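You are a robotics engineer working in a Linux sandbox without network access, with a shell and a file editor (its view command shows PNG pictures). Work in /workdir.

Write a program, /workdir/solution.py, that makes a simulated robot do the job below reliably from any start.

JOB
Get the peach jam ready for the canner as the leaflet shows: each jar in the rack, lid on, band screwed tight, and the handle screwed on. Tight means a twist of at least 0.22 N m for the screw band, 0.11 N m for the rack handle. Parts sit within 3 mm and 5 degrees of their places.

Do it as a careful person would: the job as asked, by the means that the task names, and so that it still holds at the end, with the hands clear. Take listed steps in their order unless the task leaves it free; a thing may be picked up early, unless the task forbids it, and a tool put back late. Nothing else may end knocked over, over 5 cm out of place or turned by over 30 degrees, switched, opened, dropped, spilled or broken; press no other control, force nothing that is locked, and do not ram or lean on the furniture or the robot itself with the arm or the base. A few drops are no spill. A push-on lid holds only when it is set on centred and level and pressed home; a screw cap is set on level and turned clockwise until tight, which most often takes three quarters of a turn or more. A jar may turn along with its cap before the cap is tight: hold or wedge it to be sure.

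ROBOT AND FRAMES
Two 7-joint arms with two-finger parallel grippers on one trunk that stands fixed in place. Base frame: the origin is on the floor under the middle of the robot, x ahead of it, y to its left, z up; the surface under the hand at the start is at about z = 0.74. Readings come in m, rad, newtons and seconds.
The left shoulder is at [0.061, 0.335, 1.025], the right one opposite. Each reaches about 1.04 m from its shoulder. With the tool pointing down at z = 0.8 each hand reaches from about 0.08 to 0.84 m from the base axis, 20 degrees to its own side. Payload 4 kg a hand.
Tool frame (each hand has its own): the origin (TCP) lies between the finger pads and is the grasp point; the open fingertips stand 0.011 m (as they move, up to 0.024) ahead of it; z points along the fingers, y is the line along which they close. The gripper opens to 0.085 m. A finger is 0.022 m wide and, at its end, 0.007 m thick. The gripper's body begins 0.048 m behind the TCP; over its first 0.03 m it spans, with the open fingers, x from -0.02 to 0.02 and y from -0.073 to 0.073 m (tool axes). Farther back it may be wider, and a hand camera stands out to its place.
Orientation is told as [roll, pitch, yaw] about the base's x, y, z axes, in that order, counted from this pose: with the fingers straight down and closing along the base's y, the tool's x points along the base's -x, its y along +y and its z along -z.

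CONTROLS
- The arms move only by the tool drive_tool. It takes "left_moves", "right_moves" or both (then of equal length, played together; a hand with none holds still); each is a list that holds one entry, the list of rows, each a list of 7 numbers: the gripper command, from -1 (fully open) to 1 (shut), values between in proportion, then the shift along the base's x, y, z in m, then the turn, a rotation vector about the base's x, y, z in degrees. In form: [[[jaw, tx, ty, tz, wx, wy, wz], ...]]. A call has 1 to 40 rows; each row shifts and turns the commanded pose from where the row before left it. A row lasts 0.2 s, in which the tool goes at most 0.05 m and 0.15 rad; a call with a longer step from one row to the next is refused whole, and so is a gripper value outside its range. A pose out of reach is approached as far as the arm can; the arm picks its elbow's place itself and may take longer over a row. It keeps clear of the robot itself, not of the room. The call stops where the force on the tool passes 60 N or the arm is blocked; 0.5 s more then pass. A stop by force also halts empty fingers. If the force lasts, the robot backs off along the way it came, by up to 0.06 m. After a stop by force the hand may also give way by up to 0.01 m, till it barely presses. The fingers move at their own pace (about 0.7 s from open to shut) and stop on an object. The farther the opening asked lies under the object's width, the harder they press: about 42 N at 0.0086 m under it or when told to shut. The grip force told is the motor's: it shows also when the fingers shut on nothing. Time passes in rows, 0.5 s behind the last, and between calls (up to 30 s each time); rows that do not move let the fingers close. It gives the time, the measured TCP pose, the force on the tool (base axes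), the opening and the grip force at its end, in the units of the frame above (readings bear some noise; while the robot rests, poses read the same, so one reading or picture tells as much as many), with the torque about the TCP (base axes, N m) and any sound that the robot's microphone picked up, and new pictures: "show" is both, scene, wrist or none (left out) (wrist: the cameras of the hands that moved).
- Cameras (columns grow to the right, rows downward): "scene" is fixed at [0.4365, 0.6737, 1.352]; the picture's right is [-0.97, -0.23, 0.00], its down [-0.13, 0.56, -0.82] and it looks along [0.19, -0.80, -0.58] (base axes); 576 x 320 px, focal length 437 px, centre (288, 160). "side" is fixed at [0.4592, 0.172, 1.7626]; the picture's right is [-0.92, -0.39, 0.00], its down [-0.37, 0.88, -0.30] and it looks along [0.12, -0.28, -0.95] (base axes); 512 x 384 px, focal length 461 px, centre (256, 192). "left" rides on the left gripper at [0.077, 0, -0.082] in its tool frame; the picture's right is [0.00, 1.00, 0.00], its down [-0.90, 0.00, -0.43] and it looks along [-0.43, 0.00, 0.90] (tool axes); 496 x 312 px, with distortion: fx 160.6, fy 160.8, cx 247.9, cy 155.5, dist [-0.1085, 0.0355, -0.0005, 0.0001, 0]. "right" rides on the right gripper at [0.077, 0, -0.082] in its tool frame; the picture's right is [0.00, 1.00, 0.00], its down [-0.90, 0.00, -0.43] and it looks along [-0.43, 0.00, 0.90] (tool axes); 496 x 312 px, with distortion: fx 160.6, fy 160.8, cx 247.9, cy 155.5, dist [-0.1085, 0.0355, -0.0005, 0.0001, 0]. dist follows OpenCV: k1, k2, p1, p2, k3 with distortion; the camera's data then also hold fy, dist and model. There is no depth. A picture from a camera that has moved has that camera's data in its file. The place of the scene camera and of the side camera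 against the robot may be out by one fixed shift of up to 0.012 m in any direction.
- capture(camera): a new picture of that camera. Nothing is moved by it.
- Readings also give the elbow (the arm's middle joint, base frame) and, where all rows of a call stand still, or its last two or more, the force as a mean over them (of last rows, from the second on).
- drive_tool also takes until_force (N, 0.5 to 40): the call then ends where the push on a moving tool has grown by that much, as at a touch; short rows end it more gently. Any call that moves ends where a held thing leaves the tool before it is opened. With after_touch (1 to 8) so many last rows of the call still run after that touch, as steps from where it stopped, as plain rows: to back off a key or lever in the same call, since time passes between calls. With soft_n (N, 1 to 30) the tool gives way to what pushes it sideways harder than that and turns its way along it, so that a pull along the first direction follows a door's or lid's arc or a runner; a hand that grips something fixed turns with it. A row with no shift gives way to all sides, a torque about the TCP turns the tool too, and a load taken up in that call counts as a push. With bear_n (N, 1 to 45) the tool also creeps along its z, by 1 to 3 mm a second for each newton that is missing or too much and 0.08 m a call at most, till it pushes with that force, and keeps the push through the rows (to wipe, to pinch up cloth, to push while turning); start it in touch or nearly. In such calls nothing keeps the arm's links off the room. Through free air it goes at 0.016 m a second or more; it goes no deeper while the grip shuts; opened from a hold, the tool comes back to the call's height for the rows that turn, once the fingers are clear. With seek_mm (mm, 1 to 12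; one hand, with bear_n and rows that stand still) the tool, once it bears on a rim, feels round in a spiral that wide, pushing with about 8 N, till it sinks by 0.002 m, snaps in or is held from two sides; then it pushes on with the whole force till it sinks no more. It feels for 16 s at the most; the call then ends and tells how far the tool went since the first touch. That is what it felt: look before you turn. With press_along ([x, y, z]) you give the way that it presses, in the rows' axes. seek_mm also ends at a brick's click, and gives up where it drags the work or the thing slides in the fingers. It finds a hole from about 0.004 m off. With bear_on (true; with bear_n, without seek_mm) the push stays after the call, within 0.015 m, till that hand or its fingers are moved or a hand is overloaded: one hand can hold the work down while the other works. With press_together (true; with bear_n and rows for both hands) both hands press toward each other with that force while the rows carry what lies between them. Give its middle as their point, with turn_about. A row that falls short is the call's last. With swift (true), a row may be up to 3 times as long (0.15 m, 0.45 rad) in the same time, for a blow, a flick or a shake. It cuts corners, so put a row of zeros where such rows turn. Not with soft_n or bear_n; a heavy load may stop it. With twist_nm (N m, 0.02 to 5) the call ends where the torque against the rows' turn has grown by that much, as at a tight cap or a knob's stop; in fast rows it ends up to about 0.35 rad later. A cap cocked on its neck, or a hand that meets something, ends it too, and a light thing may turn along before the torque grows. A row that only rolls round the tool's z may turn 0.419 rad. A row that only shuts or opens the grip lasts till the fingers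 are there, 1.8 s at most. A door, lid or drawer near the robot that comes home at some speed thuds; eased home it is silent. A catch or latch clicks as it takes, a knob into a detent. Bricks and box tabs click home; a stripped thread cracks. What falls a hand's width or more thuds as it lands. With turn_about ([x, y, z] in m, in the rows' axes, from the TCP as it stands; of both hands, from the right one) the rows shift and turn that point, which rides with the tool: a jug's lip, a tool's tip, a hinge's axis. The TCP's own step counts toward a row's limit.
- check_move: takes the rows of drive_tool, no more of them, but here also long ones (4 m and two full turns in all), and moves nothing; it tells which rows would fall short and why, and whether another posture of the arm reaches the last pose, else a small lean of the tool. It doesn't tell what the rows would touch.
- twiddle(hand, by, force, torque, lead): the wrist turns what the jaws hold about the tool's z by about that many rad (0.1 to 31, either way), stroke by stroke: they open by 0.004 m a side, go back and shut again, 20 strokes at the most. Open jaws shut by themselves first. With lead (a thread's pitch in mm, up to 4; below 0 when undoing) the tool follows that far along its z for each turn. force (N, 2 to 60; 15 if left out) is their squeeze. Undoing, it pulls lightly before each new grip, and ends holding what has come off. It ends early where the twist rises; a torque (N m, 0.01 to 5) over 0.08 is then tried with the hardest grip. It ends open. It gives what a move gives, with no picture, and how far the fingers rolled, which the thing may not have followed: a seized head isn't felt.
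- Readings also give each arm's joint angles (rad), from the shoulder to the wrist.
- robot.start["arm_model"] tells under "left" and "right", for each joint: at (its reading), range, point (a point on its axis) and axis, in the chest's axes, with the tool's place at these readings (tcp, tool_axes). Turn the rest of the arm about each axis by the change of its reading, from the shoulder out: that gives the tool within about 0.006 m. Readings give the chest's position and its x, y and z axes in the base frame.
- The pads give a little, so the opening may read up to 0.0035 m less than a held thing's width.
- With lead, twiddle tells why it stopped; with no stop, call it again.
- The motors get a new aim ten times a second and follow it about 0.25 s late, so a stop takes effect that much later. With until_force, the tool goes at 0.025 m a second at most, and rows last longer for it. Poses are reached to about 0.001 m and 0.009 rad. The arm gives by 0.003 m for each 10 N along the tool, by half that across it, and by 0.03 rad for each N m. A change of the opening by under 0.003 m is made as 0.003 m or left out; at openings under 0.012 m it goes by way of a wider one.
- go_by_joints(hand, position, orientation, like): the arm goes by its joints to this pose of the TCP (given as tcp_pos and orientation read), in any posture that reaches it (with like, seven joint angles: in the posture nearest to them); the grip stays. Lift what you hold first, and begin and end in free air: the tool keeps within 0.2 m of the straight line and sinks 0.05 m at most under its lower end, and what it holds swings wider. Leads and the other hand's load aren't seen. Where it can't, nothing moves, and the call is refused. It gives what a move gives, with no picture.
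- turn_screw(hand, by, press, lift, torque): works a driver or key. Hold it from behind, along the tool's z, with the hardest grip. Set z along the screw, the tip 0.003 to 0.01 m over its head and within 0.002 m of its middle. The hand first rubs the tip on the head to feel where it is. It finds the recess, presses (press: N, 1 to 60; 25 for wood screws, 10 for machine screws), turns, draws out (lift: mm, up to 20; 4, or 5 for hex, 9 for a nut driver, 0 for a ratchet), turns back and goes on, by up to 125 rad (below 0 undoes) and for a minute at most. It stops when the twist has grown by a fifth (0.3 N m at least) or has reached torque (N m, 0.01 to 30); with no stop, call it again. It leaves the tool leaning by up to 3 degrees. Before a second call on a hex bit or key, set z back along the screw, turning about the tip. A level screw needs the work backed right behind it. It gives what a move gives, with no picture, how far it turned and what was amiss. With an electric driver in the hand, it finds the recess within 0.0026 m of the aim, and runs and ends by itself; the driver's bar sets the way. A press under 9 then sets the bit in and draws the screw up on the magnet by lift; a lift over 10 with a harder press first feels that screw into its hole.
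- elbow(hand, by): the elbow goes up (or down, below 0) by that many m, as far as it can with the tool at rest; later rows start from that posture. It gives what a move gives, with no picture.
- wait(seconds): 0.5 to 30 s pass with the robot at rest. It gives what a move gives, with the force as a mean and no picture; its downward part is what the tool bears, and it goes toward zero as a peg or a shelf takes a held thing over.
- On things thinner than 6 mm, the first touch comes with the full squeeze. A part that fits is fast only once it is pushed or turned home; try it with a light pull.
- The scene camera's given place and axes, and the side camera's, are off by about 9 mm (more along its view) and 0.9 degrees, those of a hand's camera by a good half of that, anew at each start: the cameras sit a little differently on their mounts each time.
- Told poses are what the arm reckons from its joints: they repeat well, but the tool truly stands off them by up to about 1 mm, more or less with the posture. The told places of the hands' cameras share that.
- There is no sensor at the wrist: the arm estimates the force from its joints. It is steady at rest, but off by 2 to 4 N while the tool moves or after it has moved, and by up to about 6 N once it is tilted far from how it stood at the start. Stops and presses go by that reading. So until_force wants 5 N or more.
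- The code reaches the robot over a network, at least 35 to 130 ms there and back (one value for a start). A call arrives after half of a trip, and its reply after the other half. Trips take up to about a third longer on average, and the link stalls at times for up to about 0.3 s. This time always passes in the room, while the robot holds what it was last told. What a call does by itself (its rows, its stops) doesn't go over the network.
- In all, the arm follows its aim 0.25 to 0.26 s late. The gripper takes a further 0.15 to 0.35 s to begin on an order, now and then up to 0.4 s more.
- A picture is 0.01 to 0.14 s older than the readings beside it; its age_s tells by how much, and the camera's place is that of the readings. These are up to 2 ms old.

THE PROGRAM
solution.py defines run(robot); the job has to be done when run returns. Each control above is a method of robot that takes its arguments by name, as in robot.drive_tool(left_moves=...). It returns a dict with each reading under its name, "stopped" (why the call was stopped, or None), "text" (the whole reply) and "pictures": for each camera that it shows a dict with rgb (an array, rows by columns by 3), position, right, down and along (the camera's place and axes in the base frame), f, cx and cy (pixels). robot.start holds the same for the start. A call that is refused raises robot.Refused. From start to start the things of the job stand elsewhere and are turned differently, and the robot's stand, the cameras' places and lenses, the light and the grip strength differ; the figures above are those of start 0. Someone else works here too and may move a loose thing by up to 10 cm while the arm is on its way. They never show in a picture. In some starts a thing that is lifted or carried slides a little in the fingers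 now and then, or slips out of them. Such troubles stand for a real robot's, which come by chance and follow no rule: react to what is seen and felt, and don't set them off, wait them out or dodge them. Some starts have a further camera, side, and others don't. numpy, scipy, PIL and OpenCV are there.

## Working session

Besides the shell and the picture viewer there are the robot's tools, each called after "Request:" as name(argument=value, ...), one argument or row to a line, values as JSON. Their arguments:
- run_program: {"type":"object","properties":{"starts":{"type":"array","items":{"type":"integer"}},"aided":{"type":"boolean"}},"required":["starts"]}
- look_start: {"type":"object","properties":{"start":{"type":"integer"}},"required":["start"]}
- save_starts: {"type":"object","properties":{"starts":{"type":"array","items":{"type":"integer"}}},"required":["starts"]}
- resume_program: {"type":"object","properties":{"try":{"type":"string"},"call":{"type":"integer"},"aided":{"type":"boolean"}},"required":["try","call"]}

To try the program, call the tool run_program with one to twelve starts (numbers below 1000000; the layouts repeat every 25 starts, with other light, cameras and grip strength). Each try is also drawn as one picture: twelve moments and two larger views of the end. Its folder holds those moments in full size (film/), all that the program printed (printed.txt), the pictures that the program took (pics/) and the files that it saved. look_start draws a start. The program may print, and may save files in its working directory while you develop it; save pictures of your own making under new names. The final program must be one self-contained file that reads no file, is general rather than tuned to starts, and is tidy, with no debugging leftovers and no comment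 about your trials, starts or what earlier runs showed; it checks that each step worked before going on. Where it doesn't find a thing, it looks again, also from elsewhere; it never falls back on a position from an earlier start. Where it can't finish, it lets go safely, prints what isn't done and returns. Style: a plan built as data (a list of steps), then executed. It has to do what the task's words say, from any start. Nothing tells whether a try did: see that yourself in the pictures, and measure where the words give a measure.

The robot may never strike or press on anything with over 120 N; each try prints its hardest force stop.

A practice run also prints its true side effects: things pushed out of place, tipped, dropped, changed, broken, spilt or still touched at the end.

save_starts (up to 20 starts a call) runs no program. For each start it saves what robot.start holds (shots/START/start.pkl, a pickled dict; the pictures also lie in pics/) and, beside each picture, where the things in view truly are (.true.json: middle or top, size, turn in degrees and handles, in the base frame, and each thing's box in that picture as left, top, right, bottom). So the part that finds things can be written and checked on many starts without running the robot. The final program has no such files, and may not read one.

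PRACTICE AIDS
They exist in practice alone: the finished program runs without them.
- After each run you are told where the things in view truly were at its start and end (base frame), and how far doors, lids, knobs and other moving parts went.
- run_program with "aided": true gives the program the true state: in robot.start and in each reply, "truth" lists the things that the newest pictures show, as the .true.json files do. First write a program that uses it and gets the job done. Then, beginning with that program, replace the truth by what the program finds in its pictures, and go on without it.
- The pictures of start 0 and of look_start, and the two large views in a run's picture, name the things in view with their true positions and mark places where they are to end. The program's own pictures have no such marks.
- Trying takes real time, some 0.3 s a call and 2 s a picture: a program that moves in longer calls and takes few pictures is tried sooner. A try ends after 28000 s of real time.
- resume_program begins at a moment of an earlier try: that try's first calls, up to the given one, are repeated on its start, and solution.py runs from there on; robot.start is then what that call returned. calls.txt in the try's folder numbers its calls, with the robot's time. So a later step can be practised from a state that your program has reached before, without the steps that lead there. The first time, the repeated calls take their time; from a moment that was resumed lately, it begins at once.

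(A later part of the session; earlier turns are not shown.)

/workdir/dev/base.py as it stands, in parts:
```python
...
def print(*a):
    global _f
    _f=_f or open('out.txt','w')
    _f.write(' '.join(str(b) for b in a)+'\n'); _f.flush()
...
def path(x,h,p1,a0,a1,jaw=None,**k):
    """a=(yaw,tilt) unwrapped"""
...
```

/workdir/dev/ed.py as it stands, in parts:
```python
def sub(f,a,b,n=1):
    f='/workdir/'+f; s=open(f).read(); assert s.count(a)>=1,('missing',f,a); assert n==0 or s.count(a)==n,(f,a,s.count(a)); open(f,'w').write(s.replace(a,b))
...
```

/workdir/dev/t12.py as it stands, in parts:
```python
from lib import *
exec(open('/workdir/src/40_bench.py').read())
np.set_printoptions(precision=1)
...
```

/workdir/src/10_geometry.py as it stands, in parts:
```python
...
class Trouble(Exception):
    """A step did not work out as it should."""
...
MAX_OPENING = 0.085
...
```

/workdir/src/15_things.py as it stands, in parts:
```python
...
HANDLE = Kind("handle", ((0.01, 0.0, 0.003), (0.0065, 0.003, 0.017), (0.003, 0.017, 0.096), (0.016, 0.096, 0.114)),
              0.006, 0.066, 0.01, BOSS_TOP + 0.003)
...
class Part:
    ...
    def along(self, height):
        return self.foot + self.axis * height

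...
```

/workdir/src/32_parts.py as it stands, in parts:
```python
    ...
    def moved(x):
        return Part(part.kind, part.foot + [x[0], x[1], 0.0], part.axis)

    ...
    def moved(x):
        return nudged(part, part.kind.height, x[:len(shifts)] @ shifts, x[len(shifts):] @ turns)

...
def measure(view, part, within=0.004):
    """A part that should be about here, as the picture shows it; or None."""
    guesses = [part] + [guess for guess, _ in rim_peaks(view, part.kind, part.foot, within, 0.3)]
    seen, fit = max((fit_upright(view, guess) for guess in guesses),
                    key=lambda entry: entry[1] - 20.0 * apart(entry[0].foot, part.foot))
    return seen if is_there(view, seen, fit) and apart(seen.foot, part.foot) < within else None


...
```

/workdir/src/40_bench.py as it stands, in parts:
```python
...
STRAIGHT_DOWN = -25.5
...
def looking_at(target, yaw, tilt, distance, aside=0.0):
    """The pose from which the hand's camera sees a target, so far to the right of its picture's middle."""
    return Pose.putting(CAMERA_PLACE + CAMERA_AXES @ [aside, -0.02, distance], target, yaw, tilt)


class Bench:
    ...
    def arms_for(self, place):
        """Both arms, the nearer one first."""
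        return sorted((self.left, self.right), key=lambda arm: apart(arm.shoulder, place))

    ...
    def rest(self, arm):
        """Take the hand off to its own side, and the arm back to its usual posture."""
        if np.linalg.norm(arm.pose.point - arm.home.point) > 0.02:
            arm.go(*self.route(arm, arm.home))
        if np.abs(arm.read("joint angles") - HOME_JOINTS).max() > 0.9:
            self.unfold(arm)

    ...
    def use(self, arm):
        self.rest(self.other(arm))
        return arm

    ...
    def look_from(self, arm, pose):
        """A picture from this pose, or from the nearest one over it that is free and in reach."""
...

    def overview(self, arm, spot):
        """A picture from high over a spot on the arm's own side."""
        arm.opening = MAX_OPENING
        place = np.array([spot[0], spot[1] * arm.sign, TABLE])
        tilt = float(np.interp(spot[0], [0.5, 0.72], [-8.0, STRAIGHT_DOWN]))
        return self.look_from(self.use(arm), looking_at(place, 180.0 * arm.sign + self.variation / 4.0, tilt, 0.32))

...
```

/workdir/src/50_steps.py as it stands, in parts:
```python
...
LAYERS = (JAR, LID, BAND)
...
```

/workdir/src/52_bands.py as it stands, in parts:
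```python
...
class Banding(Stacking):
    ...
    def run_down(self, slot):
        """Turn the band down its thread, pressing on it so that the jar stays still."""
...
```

```bash
cd /workdir && cat src/50_steps.py src/52_bands.py
```

```text
# ---------------------------------------------------------------------------
# Bringing jars, lids and bands to their places
# ---------------------------------------------------------------------------

LAYERS = (JAR, LID, BAND)
TILTS = (0.0, -9.0, -17.0, -24.0, -30.0, -36.0)
EASY_REACH = 0.63
RACK_PULL = 0.036
LIFT = 0.035
WELL_SET = {JAR: 0.0045, LID: 0.0035, BAND: 0.007}
SIDE_SLIP = {JAR: 0.0007, LID: 0.0015, BAND: 0.003}    # how far a held part is likely to slide sideways
AIMS = ((0.0, 0.0), (0.0, 0.0), (0.0, 0.001), (0.0, -0.001), (-0.001, 0.0), (0.001, 0.0))


def corner_drop(tilt):
    """How far a fingertip's lower corner hangs under its middle."""
    return FINGER_HALF_WIDTH * np.sin(np.radians(abs(tilt)))


def grasp_of(part, yaw, tilt, floor=TABLE):
    """The pose in which the fingers take an upright part by its sides."""
    tips = max(part.foot[2] + part.kind.grip_height, floor + 0.0015 + corner_drop(tilt))
    return Pose.putting([0.0, 0.0, tips_ahead(part.kind.width)], at_height(part.foot, tips), yaw, tilt)


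class Stacking(Bench):

    def pick_pose(self, arm, part, tilt, least):
        """The best pose with this tilt in which the fingers stand round an upright part; or None."""
        scene = self.scene
        poses = [grasp_of(part, yaw, tilt, scene.floor_at(part.foot)) for yaw in arm.yaws]
        under = [stack[-1] for stack in scene.stacks if stack and apart(stack[-1].foot, part.foot) < 0.015]
        near_yaw = 180.0 * arm.sign + self.variation if self.variation else arm.pose.yaw
        return self.best_pose(arm, poses, part.kind.opening, scene.solids(but=[part, *under]), near_yaw, least)

    def seat_of(self, kind, slot):
        stack = self.scene.stacks[slot]
        return at_height(stack[-1].foot if stack else self.scene.rack.ring(slot), kind.seat)

    def place_pose(self, arm, held, slot, near_yaw, least, spare):
        """The best pose that sets a held part in its place, in reach even if it tips by spare degrees; or None."""
        poses = [held.upright_at(self.seat_of(held.kind, slot), yaw) for yaw in arm.yaws]
        poses = [pose for pose in poses if arm.reaches(pose.tipped(spare).raised(LOOK_HEIGHT))]
        solids = self.scene.solids(but=self.scene.stacks[slot])
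        return self.best_pose(arm, poses, held.kind.opening, solids, near_yaw, least)

    def plan_fetch(self, parts, slot):
        """An arm, one of the parts and a grasp of it, with which the part can also be set in its place."""
        for (least, spare), part in product(((0.004, 3.0), (0.0015, 2.0), (0.0015, 0.0)), parts):
            for arm, tilt in product(self.arms_for(part.foot), TILTS):
                pose = self.pick_pose(arm, part, tilt, least)
                if pose and self.place_pose(arm, part.in_tool(pose), slot, pose.yaw, least, spare):
                    return arm, part, pose
        raise Trouble(f"no hand can bring a {parts[0].kind.name} to its place")

    @staticmethod
    def reach_round(arm, part, start, pose):
        """Bring the open fingers round a part, from start to pose."""
        arm.go_exactly(start)
        if arm.feel(pose, pace=0.004) > 0.003:
            raise Trouble(f"the fingers met something on their way round the {part.kind.name}")

    @staticmethod
    def close_on(arm, kind, width=None, firmly=False):
        width = width or kind.width
        arm.grip(0.0 if firmly else width - kind.squeeze)
        if not arm.holds(width):
            raise Trouble(f"the fingers did not close on the {kind.name}")

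    def take_hold(self, arm, part, width):
        """Shut the fingers on a part, which centres it between them."""
        self.close_on(arm, part.kind, width)
        arm.taken_at, arm.load, arm.load_width = arm.pose, part.in_tool(arm.pose), width
        if abs(arm.load.axis[1]) < 0.5:
            arm.load.foot[1] = arm.load.axis[1] = 0.0

    def take(self, arm, part, width):
        self.take_hold(arm, part, width)
        self.scene.loose.remove(part)
        arm.go(arm.pose.raised(LIFT))

    def draw_rack(self):
        """Draw a far rack a little nearer by its stud, so that both hands get round it."""
        scene = self.scene
        pull = np.array([-min(scene.rack.centre[0] - EASY_REACH, RACK_PULL), 0.0, 0.0])
        loose = np.vstack([part.points() for part in scene.loose] + [UP])
        while pull[0] < 0.0 and Rack(scene.rack.centre + pull, 0.0).disc().gap(loose) < 0.004:
            pull[0] += 0.005
        if pull[0] > -0.008:
            return
        stud = Part(STUD, at_height(scene.rack.centre, STUD.seat))
        grasps = ((arm, self.pick_pose(arm, stud, tilt, 0.002)) for arm in self.arms_for(stud.foot) for tilt in TILTS)
        arm, pose = next(((arm, pose) for arm, pose in grasps if pose), (None, None))
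        if arm is None:
            raise Trouble("no hand gets at the rack's stud")
        self.use(arm).opening = MAX_OPENING
        self.see_rack(self.look_from(arm, pose.raised(LOOK_HEIGHT)))
        pose = pose.shifted(at_height(scene.rack.centre - stud.foot, 0.0))
        arm.opening = STUD.opening
        self.reach_round(arm, stud, pose.raised(0.02), pose)
        self.close_on(arm, STUD)
        arm.follow(between(arm.pose, pose.shifted(pull), shift=0.008))
        arm.grip(STUD.opening)
        scene.move_rack(Rack(scene.rack.centre + pull, scene.rack.yaw))
        arm.go(arm.pose.raised(LOOK_HEIGHT))
        arm.grip(MAX_OPENING)
        self.see_rack(self.look(arm))

    def see_part(self, arm, part, pose):
        """Measure a loose part from this pose over it, or else from another side."""
        self.use(arm).opening = part.kind.opening
        for turn in (0.0, np.copysign(50.0, arm.sign * MIDDLE_YAW - pose.yaw)):
            view = self.look_from(arm, pose.turned(float(turn), part.foot))
            seen = measure(view, part, within=0.012)
            if seen:
                part.foot = seen.foot
                return self.note_neighbours(view, part)
        raise Trouble(f"the {part.kind.name} is not where it was")

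    def pick(self, kind, slot):
        """Take up a part of this kind. Tells which arm has it."""
        parts = sorted(self.scene.parts(kind), key=lambda part: (self.scene.is_open_table(part.foot), part.foot[0]))
        if not parts:
            raise Trouble(f"no {kind.name} is to be seen")
        arm, part, pose = self.plan_fetch(parts, slot)
        for _ in range(3):
            looker, expected = arm, part.foot
            self.see_part(arm, part, pose.raised(LOOK_HEIGHT))
            arm, part, pose = self.plan_fetch([part], slot)
            if arm is looker and apart(expected, part.foot) < 0.005:
                break
        self.use(arm).opening = kind.opening
        over = pose.raised(part.top[2] + 0.012 - part.foot[2] - max(kind.grip_height, 0.0))
        if abs(pose.yaw - arm.pose.yaw) > 15.0 or apart(pose.point, arm.pose.point) > 0.01:
            self.travel(arm, over)
        self.reach_round(arm, part, over, pose)
        seen = measure_freely(self.look(arm), part, leeway=0.005)
        if seen is None or apart(seen.foot, part.foot) > 0.006:
            raise Trouble(f"the {kind.name} is not between the fingers")
        part.foot = at_height(seen.foot, part.foot[2])
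        self.take(arm, part, kind.width)
        return arm

    def see_seat(self, arm, slot, pose):
        """Look past the held part at what it is to stand on."""
        stack = self.scene.stacks[slot]
        for aside, turn in ((0.065, 0.0), (0.08, 25.0), (0.08, -25.0)):
            lookout = pose.shifted(aside * heading(pose.yaw)).raised(JAR_TOP + 0.025 - arm.load.kind.seat)
            view = self.look_from(arm, lookout.turned(turn, self.seat_of(JAR, slot)))
            view.hide([arm.load.in_base(view.pose)])
            rack = track_rack(view, self.scene.rack)
            if rack:
                self.scene.move_rack(rack)
            under = measure(view, stack[-1], within=0.006) if stack else None
            if under:
                for part in stack:
                    part.foot = at_height(under.foot, part.foot[2])
            if under or rack and not stack:
                return
        raise Trouble(f"the {stack[-1].kind.name if stack else 'rack'} is not where it was")

    def line_up(self, arm, seat, yaw, gap):
        """Hold the load level over its seat, and look whether it has slid in the fingers. Tells the pose that seats it."""
        pose = arm.load.upright_at(seat, yaw)
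        for _ in range(3):
            arm.go_exactly(pose.raised(gap))
            seen = measure_freely(self.look(arm), arm.load.in_base(arm.pose), SIDE_SLIP[arm.load.kind])
            arm.load = seen.in_tool(arm.pose) if seen else arm.load
            before, pose = pose, arm.load.upright_at(seat, yaw)
            if np.linalg.norm(pose.point - before.point) < 0.0015 and np.abs(pose.angles - before.angles).max() < 3.0:
                break
        arm.go_exactly(pose.raised(gap - 0.003))
        return pose

    def lower(self, arm, seat, pose):
        """Bring the load down onto its seat. Tells whether it sits there."""
        kind = arm.load.kind
        short = arm.feel(pose, beyond=0.005, force=5.0, pace=0.003)
        if kind is BAND:
            arm.press()
            short = arm.pose.point[2] - pose.point[2]
        arm.check_load()
        if kind is JAR:
            return short < (RING_TOP - RACK_FLOOR) / 2
        seen = measure_freely(self.look(arm), Part(kind, seat), leeway=0.003)
        if -0.002 < short < 0.0015:
            return seen is None or seen.lean < 6.0
        return seen is not None and seen.lean < 6.0 and np.linalg.norm(seen.foot - seat) < 0.0018

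    def seat_load(self, arm, seat, yaw, gap):
        """Lower the load from a gap over its seat, aiming a little differently each time, till it sits."""
        aims = (seat + spin(yaw) @ [*aim, 0.0] for aim in AIMS)
        return any(self.lower(arm, seat, self.line_up(arm, aim, yaw, gap)) for aim in aims)

    def set_down(self, arm, slot):
        kind, stack = arm.load.kind, self.scene.stacks[slot]
        pose = (self.place_pose(arm, arm.load, slot, arm.pose.yaw, least=0.0035, spare=5.0)
                or self.place_pose(arm, arm.load, slot, arm.pose.yaw, least=0.0005, spare=0.0))
        if pose is None:
            raise Trouble(f"there is no room to set the {kind.name} down")
        self.see_seat(arm, slot, pose)
        seat, gap = self.seat_of(kind, slot), (stack[-1].top[2] if stack else RING_TOP) + 0.01 - kind.seat
        self.travel(arm, arm.load.upright_at(seat, pose.yaw).raised(gap + 0.004))
        if not self.seat_load(arm, seat, pose.yaw, gap) and kind is JAR:
            raise Trouble("the jar does not go down into its ring")
        arm.release()
        views = [self.look(arm)]
        arm.go(arm.pose.raised(LOOK_HEIGHT))
        views.append(self.look(arm))
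        seen = next(filter(None, (measure(view, Part(kind, seat), within=WELL_SET[kind]) for view in views)), None)
        if seen is None:
            raise Trouble(f"the {kind.name} does not sit in its place")
        stack.append(seen)

    def review(self, slot):
        """Look what stands in a place of the rack after a mishap there: a part may have come off or dropped in."""
        scene, stack = self.scene, self.scene.stacks[slot]
        arm = self.use(self.arms_for(scene.rack.ring(slot))[0])
        arm.opening = MAX_OPENING
        views = [self.look_from(arm, looking_at(self.seat_of(LID, slot), yaw * arm.sign, STRAIGHT_DOWN, 0.17))
                 for yaw in (190.0, 130.0)]
        likely = stack + [Part(kind, self.seat_of(kind, slot)) for kind in LAYERS[len(stack):len(stack) + 1]]
        sightings = [(view, measure(view, part, within=0.02)) for view, part in product(views, likely)]
        sightings = [(view, seen) for view, seen in sightings if seen]
        scene.loose = [part for part in scene.loose if apart(part.foot, scene.rack.ring(slot)) > 0.025]
        if not sightings:
            del stack[1:]
            return
        uppermost = max(sightings, key=lambda sighting: fit_upright(*sighting)[1])[1]
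        in_place = apart(uppermost.foot, self.seat_of(uppermost.kind, slot)) < WELL_SET[uppermost.kind]
        del stack[LAYERS.index(uppermost.kind):]
        (stack if in_place else scene.loose).append(uppermost)

    def fill(self, slot, kind):
        """Build the stack in this place of the rack up to a part of this kind."""
        stack, self.slot_in_work = self.scene.stacks[slot], slot
        while len(stack) <= LAYERS.index(kind):
            self.set_down(self.pick(LAYERS[len(stack)], slot), slot)


# ---------------------------------------------------------------------------
# Screwing the bands on
# ---------------------------------------------------------------------------

BAND_TRAVEL = 0.007
RUN_DOWN_TURN = 660.0
BAND_TWISTS = (0.4, 0.4, 0.36, 0.33, 0.3, 0.3)    # N m to be felt, stroke by stroke
LOOSE_TWIST = 0.12
HOLD_HEIGHT = RACK_FLOOR + 0.0415
ARM_GIVE = 1.72    # degrees for each N m


def band_grasp(band, yaw, tilt):
    return grasp_of(band, yaw, tilt).raised(corner_drop(tilt))


def lowered(band, depth):
    """The band after it has gone so far down its thread."""
    return Part(BAND, at_height(band.foot, BAND.seat - depth))


class Banding(Stacking):

    def plan_strokes(self, slot):
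        """The arm, tilt and first and last yaw of a long stroke that turns this band."""
        stack = self.scene.stacks[slot]
        band, solids = lowered(stack[-1], BAND_TRAVEL), self.scene.solids(but=stack)
        options = []
        for arm, tilt in product(self.arms_at_hand(), TILTS[:4]):
            run = []
            for yaw in sorted(arm.yaws, reverse=True):
                pose = band_grasp(band, yaw, tilt)
                free = arm.reaches(pose.raised(0.03)) and clearance(pose, BAND.opening, solids) > 0.004
                run = [*run, yaw][-23:] if free else []
                if len(run) > 3:
                    merit = len(run) + tilt / 6.0 - abs(abs(np.mean(run)) - 170.0) / 100.0
                    options.append((merit, arm, tilt, run[0], run[-1]))
        if not options:
            raise Trouble("no hand can turn the band")
        return max(options, key=lambda option: option[0])[1:]

    def see_band(self, arm, band, pose):
        """Measure where a band sits on its jar, and whether it has gone down its thread."""
        view = self.look_from(arm, pose.raised(0.03))
        fits = [fit_upright(view, measure(view, guess, within=0.008) or guess)
                for guess in (lowered(band, 0.0), lowered(band, BAND_TRAVEL))]
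        seen, fit = max(fits, key=lambda entry: entry[1] - 20.0 * apart(entry[0].foot, band.foot))
        if not is_there(view, seen, fit):
            raise Trouble("the band is not to be seen on its jar")
        band.foot = seen.foot

    def reach_band(self, arm, band, yaw, tilt, look_yaw):
        """Measure a band on its jar and bring the open fingers round it."""
        self.use(arm).opening = BAND.opening
        self.see_band(arm, band, band_grasp(band, look_yaw, tilt))
        pose = band_grasp(band, yaw, tilt)
        self.travel(arm, pose.raised(0.025))
        self.reach_round(arm, band, pose.raised(0.02), pose)

    def run_down(self, slot):
        """Turn the band down its thread, pressing on it so that the jar stays still."""
        self.fill(slot, BAND)
        band = self.scene.stacks[slot][-1]
        arm, tilt, first, last = self.plan_strokes(slot)
        self.reach_band(arm, band, first, tilt, (first + last) / 2)
        strokes = int(np.ceil(RUN_DOWN_TURN / (first - last)))
        turns = np.linspace(0.0, -RUN_DOWN_TURN / strokes, int(RUN_DOWN_TURN / strokes / ROW_TURN) + 2).tolist()
        for stroke in range(1, strokes + 1):
            sweep = [band_grasp(band, first + turn, tilt) for turn in turns]
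            if stroke > 1:
                arm.go(*reversed(sweep))
                arm.go_exactly(sweep[0])
            self.close_on(arm, BAND)
            stopped = arm.drive(sweep[:1] * 4 + sweep, **PRESS_DOWN)
            arm.grip(BAND.opening)
            if stopped:
                raise Trouble(f"turning the band was stopped: {stopped}")
            depth = min(1.2 * stroke / strokes, 1.0) * BAND_TRAVEL
            band.foot = lowered(band, max(depth, BAND.seat - band.foot[2])).foot
        arm.go(arm.pose.raised(0.03))
        self.see_band(arm, band, band_grasp(band, first + turns[-1], tilt))
        if band.foot[2] > BAND.seat - BAND_TRAVEL / 2:
            self.reseat(slot)
            raise Trouble("the band has not gone down its thread")
        self.slot_in_work = None

    def reseat(self, slot):
        """Lift a band that seems to have missed its thread, and set it on anew.

        It is lifted so little that the jar stays in its ring, should it come along.
        """
        _, lid, band = self.scene.stacks[slot]
        arm, tilt, first, last = self.plan_strokes(slot)
        yaw = (first + last) / 2
        self.reach_band(arm, band, yaw, tilt, yaw)
        self.take_hold(arm, band, BAND.width)
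        depth = BAND.seat - band.foot[2]
        band.foot = at_height((band if depth > BAND_TRAVEL / 2 else lid).foot, BAND.seat)
        self.seat_load(arm, band.foot, yaw, 0.016 - depth)
        arm.release()
        arm.go(arm.pose.raised(0.03))

    def plan_tightening(self, slot):
        """An arm and its pose to hold the jar from the side, and the other arm's pose to turn the band."""
        stack = self.scene.stacks[slot]
        band = stack[-1]
        solids = self.scene.solids(but=stack) + self.scene.floors()
        holds = []
        for holder, side, tilt in product((self.left, self.right), range(42, 139, 6), (44.0, 48.0, 52.0, 56.0)):
            place = at_height(band.foot, HOLD_HEIGHT) + 0.001 * heading(side * holder.sign)
            corner = [-FINGER_HALF_WIDTH, 0.0, tips_ahead(JAR.width)]
            hold = Pose.putting(corner, place, (side + 180.0) * holder.sign, tilt)
            if holder.reaches(hold, hold.backed(0.05)):
                holds.append((clearance(hold, 0.066, solids, 0.008), holder, hold))
        most, best = 0.001, None
        for hold_room, holder, hold in sorted(holds, key=lambda entry: -entry[0]):
            if hold_room <= most:
                break
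            turner, around = self.other(holder), solids + hand_solids(hold, JAR.width)
            for aside, tilt in product((0.0, -10.0, 10.0, -20.0, 20.0), (30.0, 36.0, 24.0, 42.0)):
                yaw = turner.winding_for(hold.yaw + 180.0 + aside)
                ends = [band_grasp(band, yaw + end, tilt) for end in (8.0, -8.0)]
                if turner.reaches(*ends, ends[0].backed(0.05)):
                    room = min(clearance(end, 0.066, around, hold_room) for end in ends)
                    if room > most:
                        most, best = room, (holder, hold, ends[0])
        if best is None:
            raise Trouble("the two hands have no room round the jar")
        return best

    def tighten(self, slot):
        """One hand holds the jar and feels the twist, while the other one turns the band."""
        jar, _, band = self.scene.stacks[slot]
        holder, hold, grasp = self.plan_tightening(slot)
        turner = self.other(holder)
        holder.opening = turner.opening = 0.066
        self.travel(self.use(holder), hold.backed(0.05))
        self.reach_round(holder, jar, hold.backed(0.035), hold)
        self.close_on(holder, JAR, firmly=True)
        self.travel(turner, grasp.backed(0.05))
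        self.reach_round(turner, band, grasp.backed(0.022), grasp)
        for needed in BAND_TWISTS:
            felt = self.twist(turner, holder, band.foot, needed)
            turner.grip(0.066)
            if not LOOSE_TWIST < felt < needed:
                break
            turner.go_exactly(grasp)
        turner.go(turner.pose.backed(0.05))
        holder.grip(0.066)
        holder.go(holder.pose.backed(0.05))
        self.rest(turner)
        self.rest(holder)
        if felt <= LOOSE_TWIST:
            self.reseat(slot)
            self.run_down(slot)
        if felt < needed:
            raise Trouble("the band is not tight yet")

    def twist(self, turner, holder, centre, needed):
        """One short stroke, step by step up to the needed twist. Tells the most that the holding arm felt twice running."""
        def strain():
            return (holder.twist_about(centre) + holder.pose.yaw / ARM_GIVE) / 2

        turner.drive([turner.pose] * 4)
        slack, felt, pose = strain(), [0.0], turner.pose
        self.close_on(turner, BAND, firmly=True)
        while len(felt) <= 8 and min(felt[-2:]) < needed:
            before, pose = pose, pose.turned(-2.0, centre)
            turner.drive([before, pose, pose, pose])
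            felt.append(slack - strain())
        return max(map(min, felt, felt[1:]))
```

```bash
cd /workdir && cat src/54_handle.py src/60_run.py
```

```text
# ---------------------------------------------------------------------------
# Screwing the handle on
# ---------------------------------------------------------------------------

SLANT = 40.0
LYING_RISE = 3.3
KNOB_THICKNESS = 0.017
KNOB_WIDTH = 0.031
HANDLE_TWIST = 0.2    # N m
LEAST_ROLL = 14.0     # rad
TIPPINGS = (0.0, 5.0, -5.0, 0.0, 10.0, -10.0)
SOCKET_DEPTHS = (0.0062, 0.0105)    # between these it has taken the stud; a socket beside the stud sinks farther
KNOB_GRIP = HANDLE.seat + HANDLE.height + 0.006


@dataclass
class Grasp:
    arm: Arm
    pose: Pose
    width: float

    @classmethod
    def of(cls, arm, handle, way, slant=SLANT, flip=1.0, height=HANDLE.grip_height):
        """Coming across the handle this way and so far from its foot, with the fingers slanted toward the socket."""
        width = KNOB_WIDTH if height >= KNOB_MIDDLE else HANDLE.width
        cos, sin = np.cos(np.radians(slant)), np.sin(np.radians(slant))
        x, z = -flip * (handle.axis * cos + way * sin), way * cos - handle.axis * sin
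        point = handle.along(height) - z * (tips_ahead(width) - 0.005)
        return cls(arm, arm.pose_with(point, x, z), width)

    @classmethod
    def of_faces(cls, arm, handle, way, flip):
        """Taking the nearer half of the knob by its faces."""
        point = handle.along(KNOB_MIDDLE) - way * (tips_ahead(KNOB_THICKNESS) + 0.0045)
        return cls(arm, arm.pose_with(point, np.cross(flip * handle.axis, way), way), KNOB_THICKNESS)

    def fits(self, handle):
        """Whether the closing fingers meet no other piece of the handle first."""
        return clearance(self.pose, self.width + 0.004, handle.solids()) > 0.001


def down_across(axis):
    return unit(np.cross(axis, np.cross(axis, UP)))


def ways_across(handle):
    """The directions in which the fingers may come across the handle, the better ones first."""
    if handle.lean < 20.0:
        return [heading(angle) for angle in sorted(range(-120, 121, 15), key=abs)]
    return [Rotation.from_rotvec(handle.axis * roll, degrees=True).apply(down_across(handle.axis))
            for roll in sorted(range(-40, 41, 10), key=abs)]


def laying_pose(arm, held, laid):
    """The pose in which the handle, held as it is, lies as laid, with the hand over it."""
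    def frame(axis, way):
        return np.column_stack([axis, way, np.cross(axis, way)])

    axes = frame(laid.axis, down_across(laid.axis)) @ frame(held.axis, -down_across(held.axis)).T
    return arm.pose_with(laid.foot - axes @ held.foot, axes[:, 0], axes[:, 2])


class Job(Banding):

    def is_free(self, grasp, but=(), room=0.003):
        """Whether the arm gets its open fingers to this grasp of the handle, and away again."""
        pose, opening, solids = grasp.pose, grasp.width + FINGER_ROOM, self.scene.solids(but)
        poses = (pose, pose.backed(0.025), pose.backed(0.055), pose.raised(LIFT))
        return (grasp.arm.reaches(*poses) and clearance(pose, opening, self.scene.floors()) > room / 2
                and all(clearance(pose, opening, solids) > room for pose in poses))

    def mounting_pose(self, arm, held):
        """The best pose that stands the held handle on the rack's stud; or None."""
        poses = [held.upright_at(at_height(self.scene.rack.centre, HANDLE.seat), yaw) for yaw in arm.yaws]
        poses = [pose for pose in poses if arm.reaches(pose.backed(0.06), pose.raised(0.09))]
        return self.best_pose(arm, poses, HANDLE.opening, self.scene.solids(), arm.sign * 30.0)

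    def grasp_to_mount(self, handle, but=()):
        """A grasp with which the handle can be stood on the stud; or None."""
        for arm, way in product(self.arms_for(handle.foot), ways_across(handle)):
            grasp = Grasp.of(arm, handle, way)
            if self.is_free(grasp, [handle, *but]) and self.mounting_pose(arm, handle.in_tool(grasp.pose)):
                return grasp
        return None

    def grasp_to_move(self, handle):
        """A grasp with which the handle can be laid down elsewhere, by the knob's faces only if need be; or None."""
        handy, others = self.places_to_lay([handle])
        comings = list(product(ways_across(handle), self.arms_for(handle.foot), (1.0, -1.0)))
        slants = sorted(range(-40, 41, 10), key=abs)
        firm = [Grasp.of(arm, handle, way, slant, flip, height)
                for heights in ((0.062, 0.048, 0.076, 0.034), (KNOB_MIDDLE + 0.001,))
                for (way, arm, flip), slant, height in product(comings, slants, heights)]
        weak = [Grasp.of_faces(arm, handle, way, flip) for way, arm, flip in comings if handle.lean > 20.0]
        wishes = ((0.005, handy[:3]), (0.005, handy), (0.005, others), (0.002, handy + others))
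        for grasps, (room, places) in product((firm, weak), wishes):
            for grasp in grasps:
                if (self.is_free(grasp, [handle], room) and grasp.fits(handle)
                        and self.first_to_lay(grasp.arm, handle.in_tool(grasp.pose), grasp.width, places, [handle])):
                    return grasp
        return None

    def places_to_lay(self, but=()):
        """Where the handle would lie free on the board: the places where it is then easy to take, and the others."""
        scene, handy, others = self.scene, [], []
        spots = [scene.board.cell(*cell) for cell in ((-0.5, -1.0), (0.0, -0.8), (0.9, 0.2))] if scene.board else []
        for direction, spot in product((180.0, 200.0, 160.0, 225.0, 135.0, 260.0, 100.0, 0.0, 315.0, 45.0), spots):
            axis = unit(heading(direction) + UP * np.tan(np.radians(LYING_RISE)))
            laid = Part(HANDLE, at_height(spot - axis * HANDLE.grip_height, BOARD_FLOOR + 0.01), axis)
            if room_around(laid.points(), scene.solids(but), 0.006) >= 0.006:
                grasp = self.grasp_to_mount(laid, but)
                (handy if grasp and grasp.arm is self.arms_for(spot)[0] else others).append(laid)
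        return handy, others

    def first_to_lay(self, arm, held, width, places, but=()):
        """The first of the places in which this arm can lay the held handle; or None."""
        return next((laid for laid in places if self.is_free(Grasp(arm, laying_pose(arm, held, laid), width), but)), None)

    def see_handle(self):
        """The loose handle, measured from close by."""
        if not self.scene.parts(HANDLE):
            raise Trouble("the handle is not to be seen")
        handle = self.scene.parts(HANDLE)[0]
        arm = self.use(self.arms_for(handle.foot)[0])
        arm.opening = MAX_OPENING
        middle = handle.top if handle.lean < 20.0 else handle.along(HANDLE.grip_height)
        for yaw in (180.0, 135.0, 225.0):
            view = self.look_from(arm, looking_at(middle, yaw * arm.sign, STRAIGHT_DOWN, 0.18))
            seen = locate_handle(view, handle, self.scene)
            if seen:
                handle.foot, handle.axis = seen.foot, seen.axis
                return handle
        raise Trouble("the handle is not where it was")

    def take_handle(self, handle, grasp):
        arm = self.use(grasp.arm)
        arm.opening = grasp.width + FINGER_ROOM
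        self.travel(arm, grasp.pose.backed(0.055))
        self.reach_round(arm, handle, grasp.pose.backed(0.025), grasp.pose)
        self.take(arm, handle, grasp.width)

    def lay_handle_down(self, arm):
        laid = self.first_to_lay(arm, arm.load, arm.load_width, chain(*self.places_to_lay()))
        if laid is None:
            raise Trouble("there is no room to lay the handle down")
        pose = laying_pose(arm, arm.load, laid)
        self.travel(arm, pose.raised(0.02))
        arm.feel(pose, beyond=0.002, force=5.0, pace=0.002)
        arm.release()
        self.scene.loose.append(laid)
        arm.go(arm.pose.backed(0.055))

    def ready_handle(self):
        """See that the handle lies well away from the rack and the right way round. Tells it and how to take it."""
        for _ in range(4):
            handle = self.see_handle()
            in_the_way = min(apart(end, self.scene.rack.centre) for end in (handle.foot, handle.top)) < 0.19
            final = self.grasp_to_mount(handle)
            first = self.grasp_to_move(handle) if in_the_way or final is None else None
            if first is None and final is None:
                raise Trouble("no hand gets at the handle")
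            if first is None:
                return handle, final
            self.take_handle(handle, first)
            self.lay_handle_down(first.arm)
        raise Trouble("the handle does not lie as it should")

    def mount_handle(self):
        """Stand the handle on the rack's stud, allowing for its having tipped in the fingers."""
        scene = self.scene
        self.look_over_rack(self.arms_at_hand()[0])
        handle, grasp = self.ready_handle()
        arm = grasp.arm
        self.take_handle(handle, grasp)
        for tipping in TIPPINGS:
            held = nudged(arm.load, HANDLE.grip_height, 0.0, [0.0, tipping, 0.0])
            pose = self.mounting_pose(arm, held)
            if pose is None:
                continue
            pose = pose.raised(STUD_TOP - HANDLE.seat)
            self.travel(arm, pose.raised(0.08))
            if self.feel_for_stud(arm, pose):
                arm.release()
                scene.mounted.append(Part(HANDLE, at_height(scene.rack.centre, HANDLE.seat)))
                arm.go(arm.pose.backed(0.06))
                return self.rest(arm)
            arm.follow(between(arm.pose, arm.pose.raised(0.02), shift=0.005))
        raise Trouble("the handle does not go onto the stud")

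    @staticmethod
    def feel_for_stud(arm, pose):
        """Rest the socket's rim on the stud, then feel for the hole. Tells whether it has sunk as far as it should."""
        aside = pose.shifted(0.0065 * pose.axes[:, 1])
        arm.go_exactly(aside.raised(0.015))
        arm.feel(aside, beyond=0.008, force=5.0, pace=0.002)
        arm.press()
        on_rim = arm.pose.point[2]
        arm.go(aside.raised_to(on_rim).raised(0.005))
        arm.go_exactly(pose.raised_to(on_rim).raised(0.004))
        arm.feel(pose.raised(on_rim - pose.point[2]), beyond=0.007, force=5.0, pace=0.002)
        arm.press()
        if on_rim - arm.pose.point[2] < SOCKET_DEPTHS[0]:
            arm.press(seek_mm=5.0)
        arm.check_load()
        return SOCKET_DEPTHS[0] < on_rim - arm.pose.point[2] < SOCKET_DEPTHS[1]

    def look_over_rack(self, arm):
        """Measure the rack from above. Tells the picture in which it was seen."""
        self.use(arm).opening = MAX_OPENING
        for yaw in (180.0, 135.0, 225.0):
            view = self.look_from(arm, looking_at(self.scene.rack.centre, yaw * arm.sign, STRAIGHT_DOWN, 0.27))
            rack = track_rack(view, self.scene.rack)
            if rack:
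                self.scene.move_rack(rack)
                return view
        raise Trouble("the rack is not where it was")

    def screw_handle(self):
        scene = self.scene
        if not scene.mounted:
            self.mount_handle()
        arm = self.arms_for(scene.rack.centre)[0]
        if measure(self.look_over_rack(arm), scene.mounted[0], within=0.012) is None:
            scene.mounted.clear()
            raise Trouble("the handle does not stand on the stud")
        arm.opening = 0.052
        pose = Pose(at_height(scene.rack.centre, KNOB_GRIP), arm.sign * MIDDLE_YAW)
        self.travel(arm, pose.raised(0.035))
        self.reach_round(arm, scene.mounted[0], pose.raised(0.025), pose)
        tight = self.turn_knob(arm)
        arm.go(arm.pose.raised(0.04))
        if not tight:
            raise Trouble("the handle does not get tight")

    def turn_knob(self, arm):
        """Tells whether the twist has risen at the end of the thread, or twice running."""
        rolled, stops = 0.0, 0
        for _ in range(6):
            reply = arm.call("twiddle", arm.pose.yaw, hand=arm.side, by=2.0 if stops else 8.0, force=15.0,
                             torque=HANDLE_TWIST, lead=1.0)
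            rolled += float(reply["fingers rolled"])
            stops = stops + 1 if "torque asked" in (reply["stopped"] or "") else 0
            if stops >= (1 if rolled > LEAST_ROLL else 2):
                return True
        return False

    def put_back(self, arm):
        """Set a held part down where it came from, or the handle where it is easy to take."""
        if arm.load.kind is HANDLE:
            return self.lay_handle_down(arm)
        self.travel(arm, arm.taken_at.raised(0.02))
        arm.feel(arm.taken_at, beyond=0.004, force=5.0, pace=0.002)
        self.scene.loose.append(arm.load.in_base(arm.pose))
        arm.load = None

    def let_go(self):
        """Set down what is held, open the fingers and draw the hands back, the upper one first."""
        for arm in sorted((self.left, self.right), key=lambda arm: -arm.pose.point[2]):
            if arm.load and arm.holds(arm.load_width):
                arm.go(arm.pose.raised(0.02))
                self.put_back(arm)
            arm.load = None
            arm.grip(min(max(arm.opening, arm.width + 0.01), MAX_OPENING))
            if arm.pose.point[2] < 0.9:
                arm.follow(between(arm.pose, arm.within_reach(arm.pose.backed(0.06)), shift=0.015))

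    def recover(self):
        self.let_go()
        for arm in self.arms_at_hand():
            self.rest(arm)
        if self.scene.rack:
            self.find_rack()
        if self.slot_in_work is not None:
            self.review(self.slot_in_work)
        if self.surveyed:
            self.survey()

    def finish(self):
        self.let_go()
        for arm in self.arms_at_hand():
            self.rest(arm)


# ---------------------------------------------------------------------------
# The plan
# ---------------------------------------------------------------------------

VARIATIONS = (0.0, 0.0, 60.0, -60.0, 110.0, -110.0, 30.0, -30.0)    # one for each attempt at a step
SLOTS = (0, 3, 1, 2)
SLOT_NAMES = ("far left", "near left", "near right", "far right")


@dataclass
class Step:
    text: str
    action: object
    arguments: tuple = ()


def make_plan(job):
    arms = (job.left, job.right)
    plan = [Step(f"take the {arm.side} hand aside", job.unfold, (arm,)) for arm in arms]
    plan += [Step("find the rack", job.find_rack)]
    plan += [Step(f"check the {arm.side} hand's camera", job.calibrate, (arm,)) for arm in arms]
    plan += [Step("find the parts", job.survey), Step("draw the rack within reach", job.draw_rack)]
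    plan += [Step(f"set the {SLOT_NAMES[slot]} {kind.name} in its place", job.fill, (slot, kind))
             for kind in (JAR, LID) for slot in SLOTS]
    for slot in SLOTS:
        plan += [Step(f"set the {SLOT_NAMES[slot]} band on its jar", job.fill, (slot, BAND)),
                 Step(f"screw the {SLOT_NAMES[slot]} band down", job.run_down, (slot,))]
    plan += [Step("lay the handle ready", job.ready_handle)]
    plan += [Step(f"tighten the {SLOT_NAMES[slot]} band", job.tighten, (slot,)) for slot in (3, 2, 1, 0)]
    return plan + [Step("screw the handle on", job.screw_handle)]


def carry_out(job, step):
    """Do a step; where it goes wrong, look the table over anew and try again. Tells whether it is done."""
    for attempt, variation in enumerate(VARIATIONS):
        job.variation = variation
        try:
            if attempt:
                job.recover()
            step.action(*step.arguments)
            return True
        except Trouble as trouble:
            print(f"Trouble in '{step.text}': {trouble}.")
    return False


def run(robot):
    job = Job(robot)
    plan = make_plan(job)
    while plan and carry_out(job, plan[0]):
        plan.pop(0)
    try:
        job.finish()
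    except Trouble as trouble:
        print(f"The hands are not back at the sides: {trouble}.")
    print("Not done: " + "; ".join(step.text for step in plan) + "." if plan else "The jars are ready for the canner.")
```

```bash
cd /workdir && cp -r src src_bak34 && cat dev/ed.py && python3 - <<'EOF'
import sys
sys.path.insert(0,'dev')
from ed import sub, swap

sub('src/40_bench.py','''    def overview(self, arm, spot):''','''    def views_over(self, arm, target, distance):
        """Pictures from straight over a target, with the hand turned differently for each."""
        self.use(arm).opening = MAX_OPENING
        for yaw in (180.0, 135.0, 225.0):
            yield self.look_from(arm, looking_at(target, yaw * arm.sign, STRAIGHT_DOWN, distance))

    def overview(self, arm, spot):''')

sub('src/54_handle.py','''        arm = self.use(self.arms_for(handle.foot)[0])
        arm.opening = MAX_OPENING
        middle = handle.top if handle.lean < 20.0 else handle.along(HANDLE.grip_height)
        for yaw in (180.0, 135.0, 225.0):
            view = self.look_from(arm, looking_at(middle, yaw * arm.sign, STRAIGHT_DOWN, 0.18))
            seen''','''        middle = handle.top if handle.lean < 20.0 else handle.along(HANDLE.grip_height)
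        for view in self.views_over(self.arms_for(handle.foot)[0], middle, 0.18):
            seen''')
sub('src/54_handle.py','''        self.use(arm).opening = MAX_OPENING
        for yaw in (180.0, 135.0, 225.0):
            view = self.look_from(arm, looking_at(self.scene.rack.centre, yaw * arm.sign, STRAIGHT_DOWN, 0.27))
            rack =''','''        for view in self.views_over(arm, self.scene.rack.centre, 0.27):
            rack =''')

sub('src/52_bands.py','''    def tighten(self, slot):
        """One hand holds the jar and feels the twist, while the other one turns the band."""
        jar, _, band = self.scene.stacks[slot]
''','''    def confirm_band(self, band):
        """Measure a band anew, in case the rack has been moved."""
        arm = self.arms_for(band.foot)[0]
        for view in self.views_over(arm, band.top, 0.17):
            seen = measure(view, band, within=0.008)
            if seen:
                band.foot = seen.foot
                return self.rest(arm)
        raise Trouble("the band is not where it was")

    def tighten(self, slot):
        """One hand holds the jar and feels the twist, while the other one turns the band."""
        if len(self.scene.stacks[slot]) < len(LAYERS):
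            self.run_down(slot)
        jar, _, band = self.scene.stacks[slot]
        self.confirm_band(band)
''')
sub('src/60_run.py','''        except Trouble as trouble:
            print(f"Trouble in''','''        except (Trouble, ValueError) as trouble:
            print(f"Trouble in''')
EOF
cat src/[1-6]*.py | awk 'length>120 {print FILENAME": "NR": "length": "$0}'; cat dev/devhooks.py | head -120
```

```text
def sub(f,a,b,n=1):
    f='/workdir/'+f; s=open(f).read(); assert s.count(a)>=1,('missing',f,a); assert n==0 or s.count(a)==n,(f,a,s.count(a)); open(f,'w').write(s.replace(a,b))
def swap(f,name,new):
    """replace a whole def (top level or method) by new text"""
    import re
    f='/workdir/'+f; L=open(f).read().split('\n')
    idx=[i for i,l in enumerate(L) if re.match(r'\s*def '+name+r'\(',l)]; assert len(idx)==1,(name,idx)
    i=idx[0]; ind=len(L[i])-len(L[i].lstrip()); j=i+1
    while j<len(L) and (not L[j].strip() or len(L[j])-len(L[j].lstrip())>ind): j+=1
    while not L[j-1].strip(): j-=1
    while L[i-1].strip().startswith('@'): i-=1
    L[i:j]=new.strip('\n').split('\n'); open(f,'w').write('\n'.join(L))
-: 762: 121:         slope = np.linalg.norm(contrast(colours[:, 15:] - colours[:, :-15], colours.mean(axis=1, keepdims=True)), axis=2)
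-: 892: 122:     rack = Rack(np.array([centre.real, centre.imag, RACK_FLOOR]), rack.yaw + wrapped(np.angle(turn, deg=True) - rack.yaw))
-: 1070: 122:         colours, clear = view.sample(np.array([part.along(height) + radius * share * spokes(UP, 32) for share in shares]))
-: 1595: 123:         """Hold the load level over its seat, and look whether it has slid in the fingers. Tells the pose that seats it."""
-: 1845: 124:         """One short stroke, step by step up to the needed twist. Tells the most that the holding arm felt twice running."""
-: 1975: 122:         return next((laid for laid in places if self.is_free(Grasp(arm, laying_pose(arm, held, laid), width), but)), None)


# ---- development hooks ----
STEP = ['']; CALLS = [0]; JOB = [None]; RESUME = None; STOP_AT = None; SKIP = (); MAX_TROUBLES = 8; TROUBLES = [0]
def _dev_look(self, arm):
    rep = self.link.call('capture', camera=arm.side)
    pic = rep['pictures'][arm.side]
    view = View(pic, arm.pose, arm.width, arm.mount, arm.cast)
    view.truth = rep.get('truth') or []; view.i = _dev_look.n; _dev_look.n += 1
    f = sys._getframe(1); tags = []
    while f and len(tags) < 4: tags.append(f.f_code.co_name); f = f.f_back
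    with open('views.pkl', 'ab') as out:
        pickle.dump(dict(side=arm.side, tag='<'.join(tags), step=STEP[0], pic={**pic, 'rgb': cv2.imencode('.png', pic['rgb'])[1]}, pose=(view.pose.point, *view.pose.angles.tolist()), width=arm.width,
                         mount=arm.mount, cast=arm.cast, load=pk(arm.load), truth=view.truth, t=self.link.readings['time_s'], call=CALLS[0], state=dump_state(self)), out)
    return view
_dev_look.n = 0
Bench.look = _dev_look
_call = Link.call
def _dev_call(self, control, **a):
    rep = _call(self, control, **a); CALLS[0] += 1
    for l in rep['text'].split('\n'):
        if any(w in l for w in ('sound', 'thud', 'crack', 'click', 'short', 'left the', 'leaves', 'blocked', 'rolled', 'first touch')) or (l.startswith('stopped') and 'changed by as much' not in l): log('   !', CALLS[0], l[:150])
    if control == 'twiddle' and 'fingers rolled' not in rep:
        log('KEYS', list(rep)); rep['fingers rolled'] = 8.0
    return rep
Link.call = _dev_call
def _near(T, name, place):
    T = [t for t in T if NAMES[name] in t['name']]
    return min(T, key=lambda t: np.linalg.norm(np.array(t['centre']) - place)) if T else None
def _err(view, part):
    t = _near(view.truth, part.kind.name, part.along(part.kind.height / 2))
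    return '' if t is None else 'err ' + mm(part.along(part.kind.height / 2) - t['centre']) + ' lean %.0f/%s' % (part.lean, t['tilt'])
def _wrap_measure(name):
    f = globals()[name]
    def g(view, part, *a, **k):
        before = unpk(pk(part)); seen = f(view, part, *a, **k)
        fit = '%.2f' % fit_upright(view, seen or part)[1] if name in ('measure', 'measure_freely') and part.lean < 20 else ''
        log('    ', name, sys._getframe(1).f_code.co_name, '#%d' % view.i, part.kind.name, fit, ('shift ' + mm(seen.foot - before.foot) + ' ' + _err(view, seen)) if seen else 'NONE, prior ' + _err(view, before))
        return seen
    globals()[name] = g
for _n in ('measure', 'measure_freely', 'locate_handle'): _wrap_measure(_n)
_track = track_rack
def track_rack(view, rack):
    r = _track(view, rack); t = _near(view.truth, 'rack', rack.centre)
    if r is None or apart(r.centre, rack.centre) > 0.0015 or t and apart(r.centre, t['centre']) > 0.0015:
        log('     rack', '#%d' % view.i, 'NONE' if r is None else 'shift ' + mm((r.centre - rack.centre)[:2]) + ' %.1f' % (r.yaw - rack.yaw) + (' err ' + mm((r.centre - t['centre'])[:2]) if t else ''))
    return r
_feel = Arm.feel
def _dev_feel(self, goal, *a, **k):
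    short = _feel(self, goal, *a, **k); who = sys._getframe(1).f_code.co_name
    if who != 'reach_round' or abs(short) > 0.0012: log('     feel', who, 'short', mm(short), self.side, self.pose.angles.round(), 'F', self.read('wrist_force'), 'w', self.width)
    return short
Arm.feel = _dev_feel
def dev_truth(arm, place):
    T = arm.link.call('capture', camera=arm.side).get('truth') or [] if AIDED[0] else []
    b, j, r = _near(T, 'band', place), _near(T, 'jar', place), _near(T, 'rack', place)
    return '' if not (b and j) else 'band %s tilt %s jar %s %s rel %s rack %s' % (b['centre'], b['tilt'], j['centre'], j['yaw'], (b['yaw'] - j['yaw']) % 360, r and r['yaw'])
_twist = Banding.twist
def _dev_twist(self, turner, holder, centre, needed):
    trace = []; d = turner.drive
    def drive(*a, **k):
        r = d(*a, **k); trace.append((holder.twist_about(centre), holder.pose.yaw / ARM_GIVE)); return r
    turner.drive = drive
    try: tight = _twist(self, turner, holder, centre, needed)
    finally: del turner.drive
    T = trace[0] - np.array(trace[1:])
    log('     twist', round(tight, 2), T[:, 0].round(2), T[:, 1].round(2), 'fN', turner.read('finger_force'), dev_truth(turner, centre).split('] ')[-1])
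    return tight
Banding.twist = _dev_twist
_exact = Arm.go_exactly
def _dev_exact(self, goal):
    errs = []; g = self.go
    def go(*a): g(*a); errs.append(mm(self.pose.point - goal.point) + '%.1f' % np.abs(self.pose.angles - goal.angles).max())
    self.go = go
    try: _exact(self, goal)
    finally:
        del self.go
        if len(errs) > 3: log('     exact', sys._getframe(1).f_code.co_name, self.side, *errs, 'j', self.read('joint angles').round(1))
Arm.go_exactly = _dev_exact
def _wrap_method(cls, name, text):
    f = getattr(cls, name)
    def g(self, *a, **k):
        r = f(self, *a, **k); t = text(self, r, *a)
        if t: log('    ', name, t)
        return r
    setattr(cls, name, g)
_wrap_method(Banding, 'plan_tightening', lambda s, r, slot: '%s %s %s' % (r[0].side, r[1].angles, r[2].angles))
_wrap_method(Banding, 'plan_strokes', lambda s, r, slot: '%s %s' % (r[0].side, r[1:]))
_wrap_method(Banding, 'see_band', lambda s, r, arm, band, pose: 'z %.3f' % band.top[2])
_wrap_method(Bench, 'survey', lambda s, r: 'board %s leaflet %s missing %s ' % (s.scene.board and s.scene.board.centre, bool(s.scene.leaflet), [s.scene.missing(k) for k in (JAR, LID, BAND, HANDLE)]) + ' '.join(p.kind.name[0] + mm(p.foot[:2]) for p in s.scene.loose))
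_wrap_method(Bench, 'note_neighbours', lambda s, r, v, p: ' '.join('STRAY ' + p.kind.name + mm(p.foot) for p in s.scene.strays))
_wrap_method(Stacking, 'take', lambda s, r, arm, p, w: '%s %s %s w %s' % (arm.side, mm(p.foot), arm.pose.angles.round(), arm.width))
_wrap_method(Stacking, 'lower', lambda s, r, arm, seat, pose: ('%s off %s F %s' % (r, mm((arm.pose.point - pose.point) @ spin(pose.yaw)), arm.read('wrist_force'))) if arm.load.kind is BAND or not r else '')
_wrap_method(Banding, 'reseat', lambda s, r, slot: dev_truth(s.arms_at_hand()[0], s.scene.stacks[slot][-1].foot))
_wrap_method(Stacking, 'review', lambda s, r, slot: '%s %s' % ([p.kind.name for p in s.scene.stacks[slot]], [p.kind.name + mm(p.foot) for p in s.scene.loose if apart(p.foot, s.scene.rack.centre) < 0.1]))
_wrap_method(Job, 'turn_knob', lambda s, r, arm: '%s %s' % (r, [(t['name'][-6:], t['centre'], t['yaw']) for t in (s.link.call('capture', camera=arm.side).get('truth') or []) if 'rack' in t['name']]))
AIDED = [False]
_make_plan = make_plan
def make_plan(job):
    plan = _make_plan(job); JOB[0] = job; AIDED[0] = bool(job.link.readings.get('truth'))
    for k, step in enumerate(plan): step.number = k
    if RESUME:
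        CALLS[0], number, state = pickle.loads(base64.b64decode(RESUME)); restore_state(job, state); plan = plan[number:]
    def traced(step, action):
        def g(*a):
            try: return action(*a)
            except Trouble as trouble: dev_trouble(job, trouble); raise
        return g
    for step in plan: step.action = traced(step, step.action)
    job.recover = traced(None, job.recover)
    return [s for s in plan if (STOP_AT is None or s.number < STOP_AT) and s.number not in SKIP]
def dev_trouble(job, trouble):
    log('TROUBLE call', CALLS[0], trouble, [(f.name, f.lineno) for f in traceback.extract_tb(trouble.__traceback__) if not f.name.startswith(('g', '_dev'))])
    for arm in (job.left, job.right):
        if apart(arm.pose.point, arm.home.point) > 0.02: show(arm, '    ')
    TROUBLES[0] += 1
    if TROUBLES[0] >= MAX_TROUBLES: raise SystemExit
_carry_out = carry_out
def carry_out(job, step):
    STEP[0] = '%d %s' % (step.number, step.text)
```

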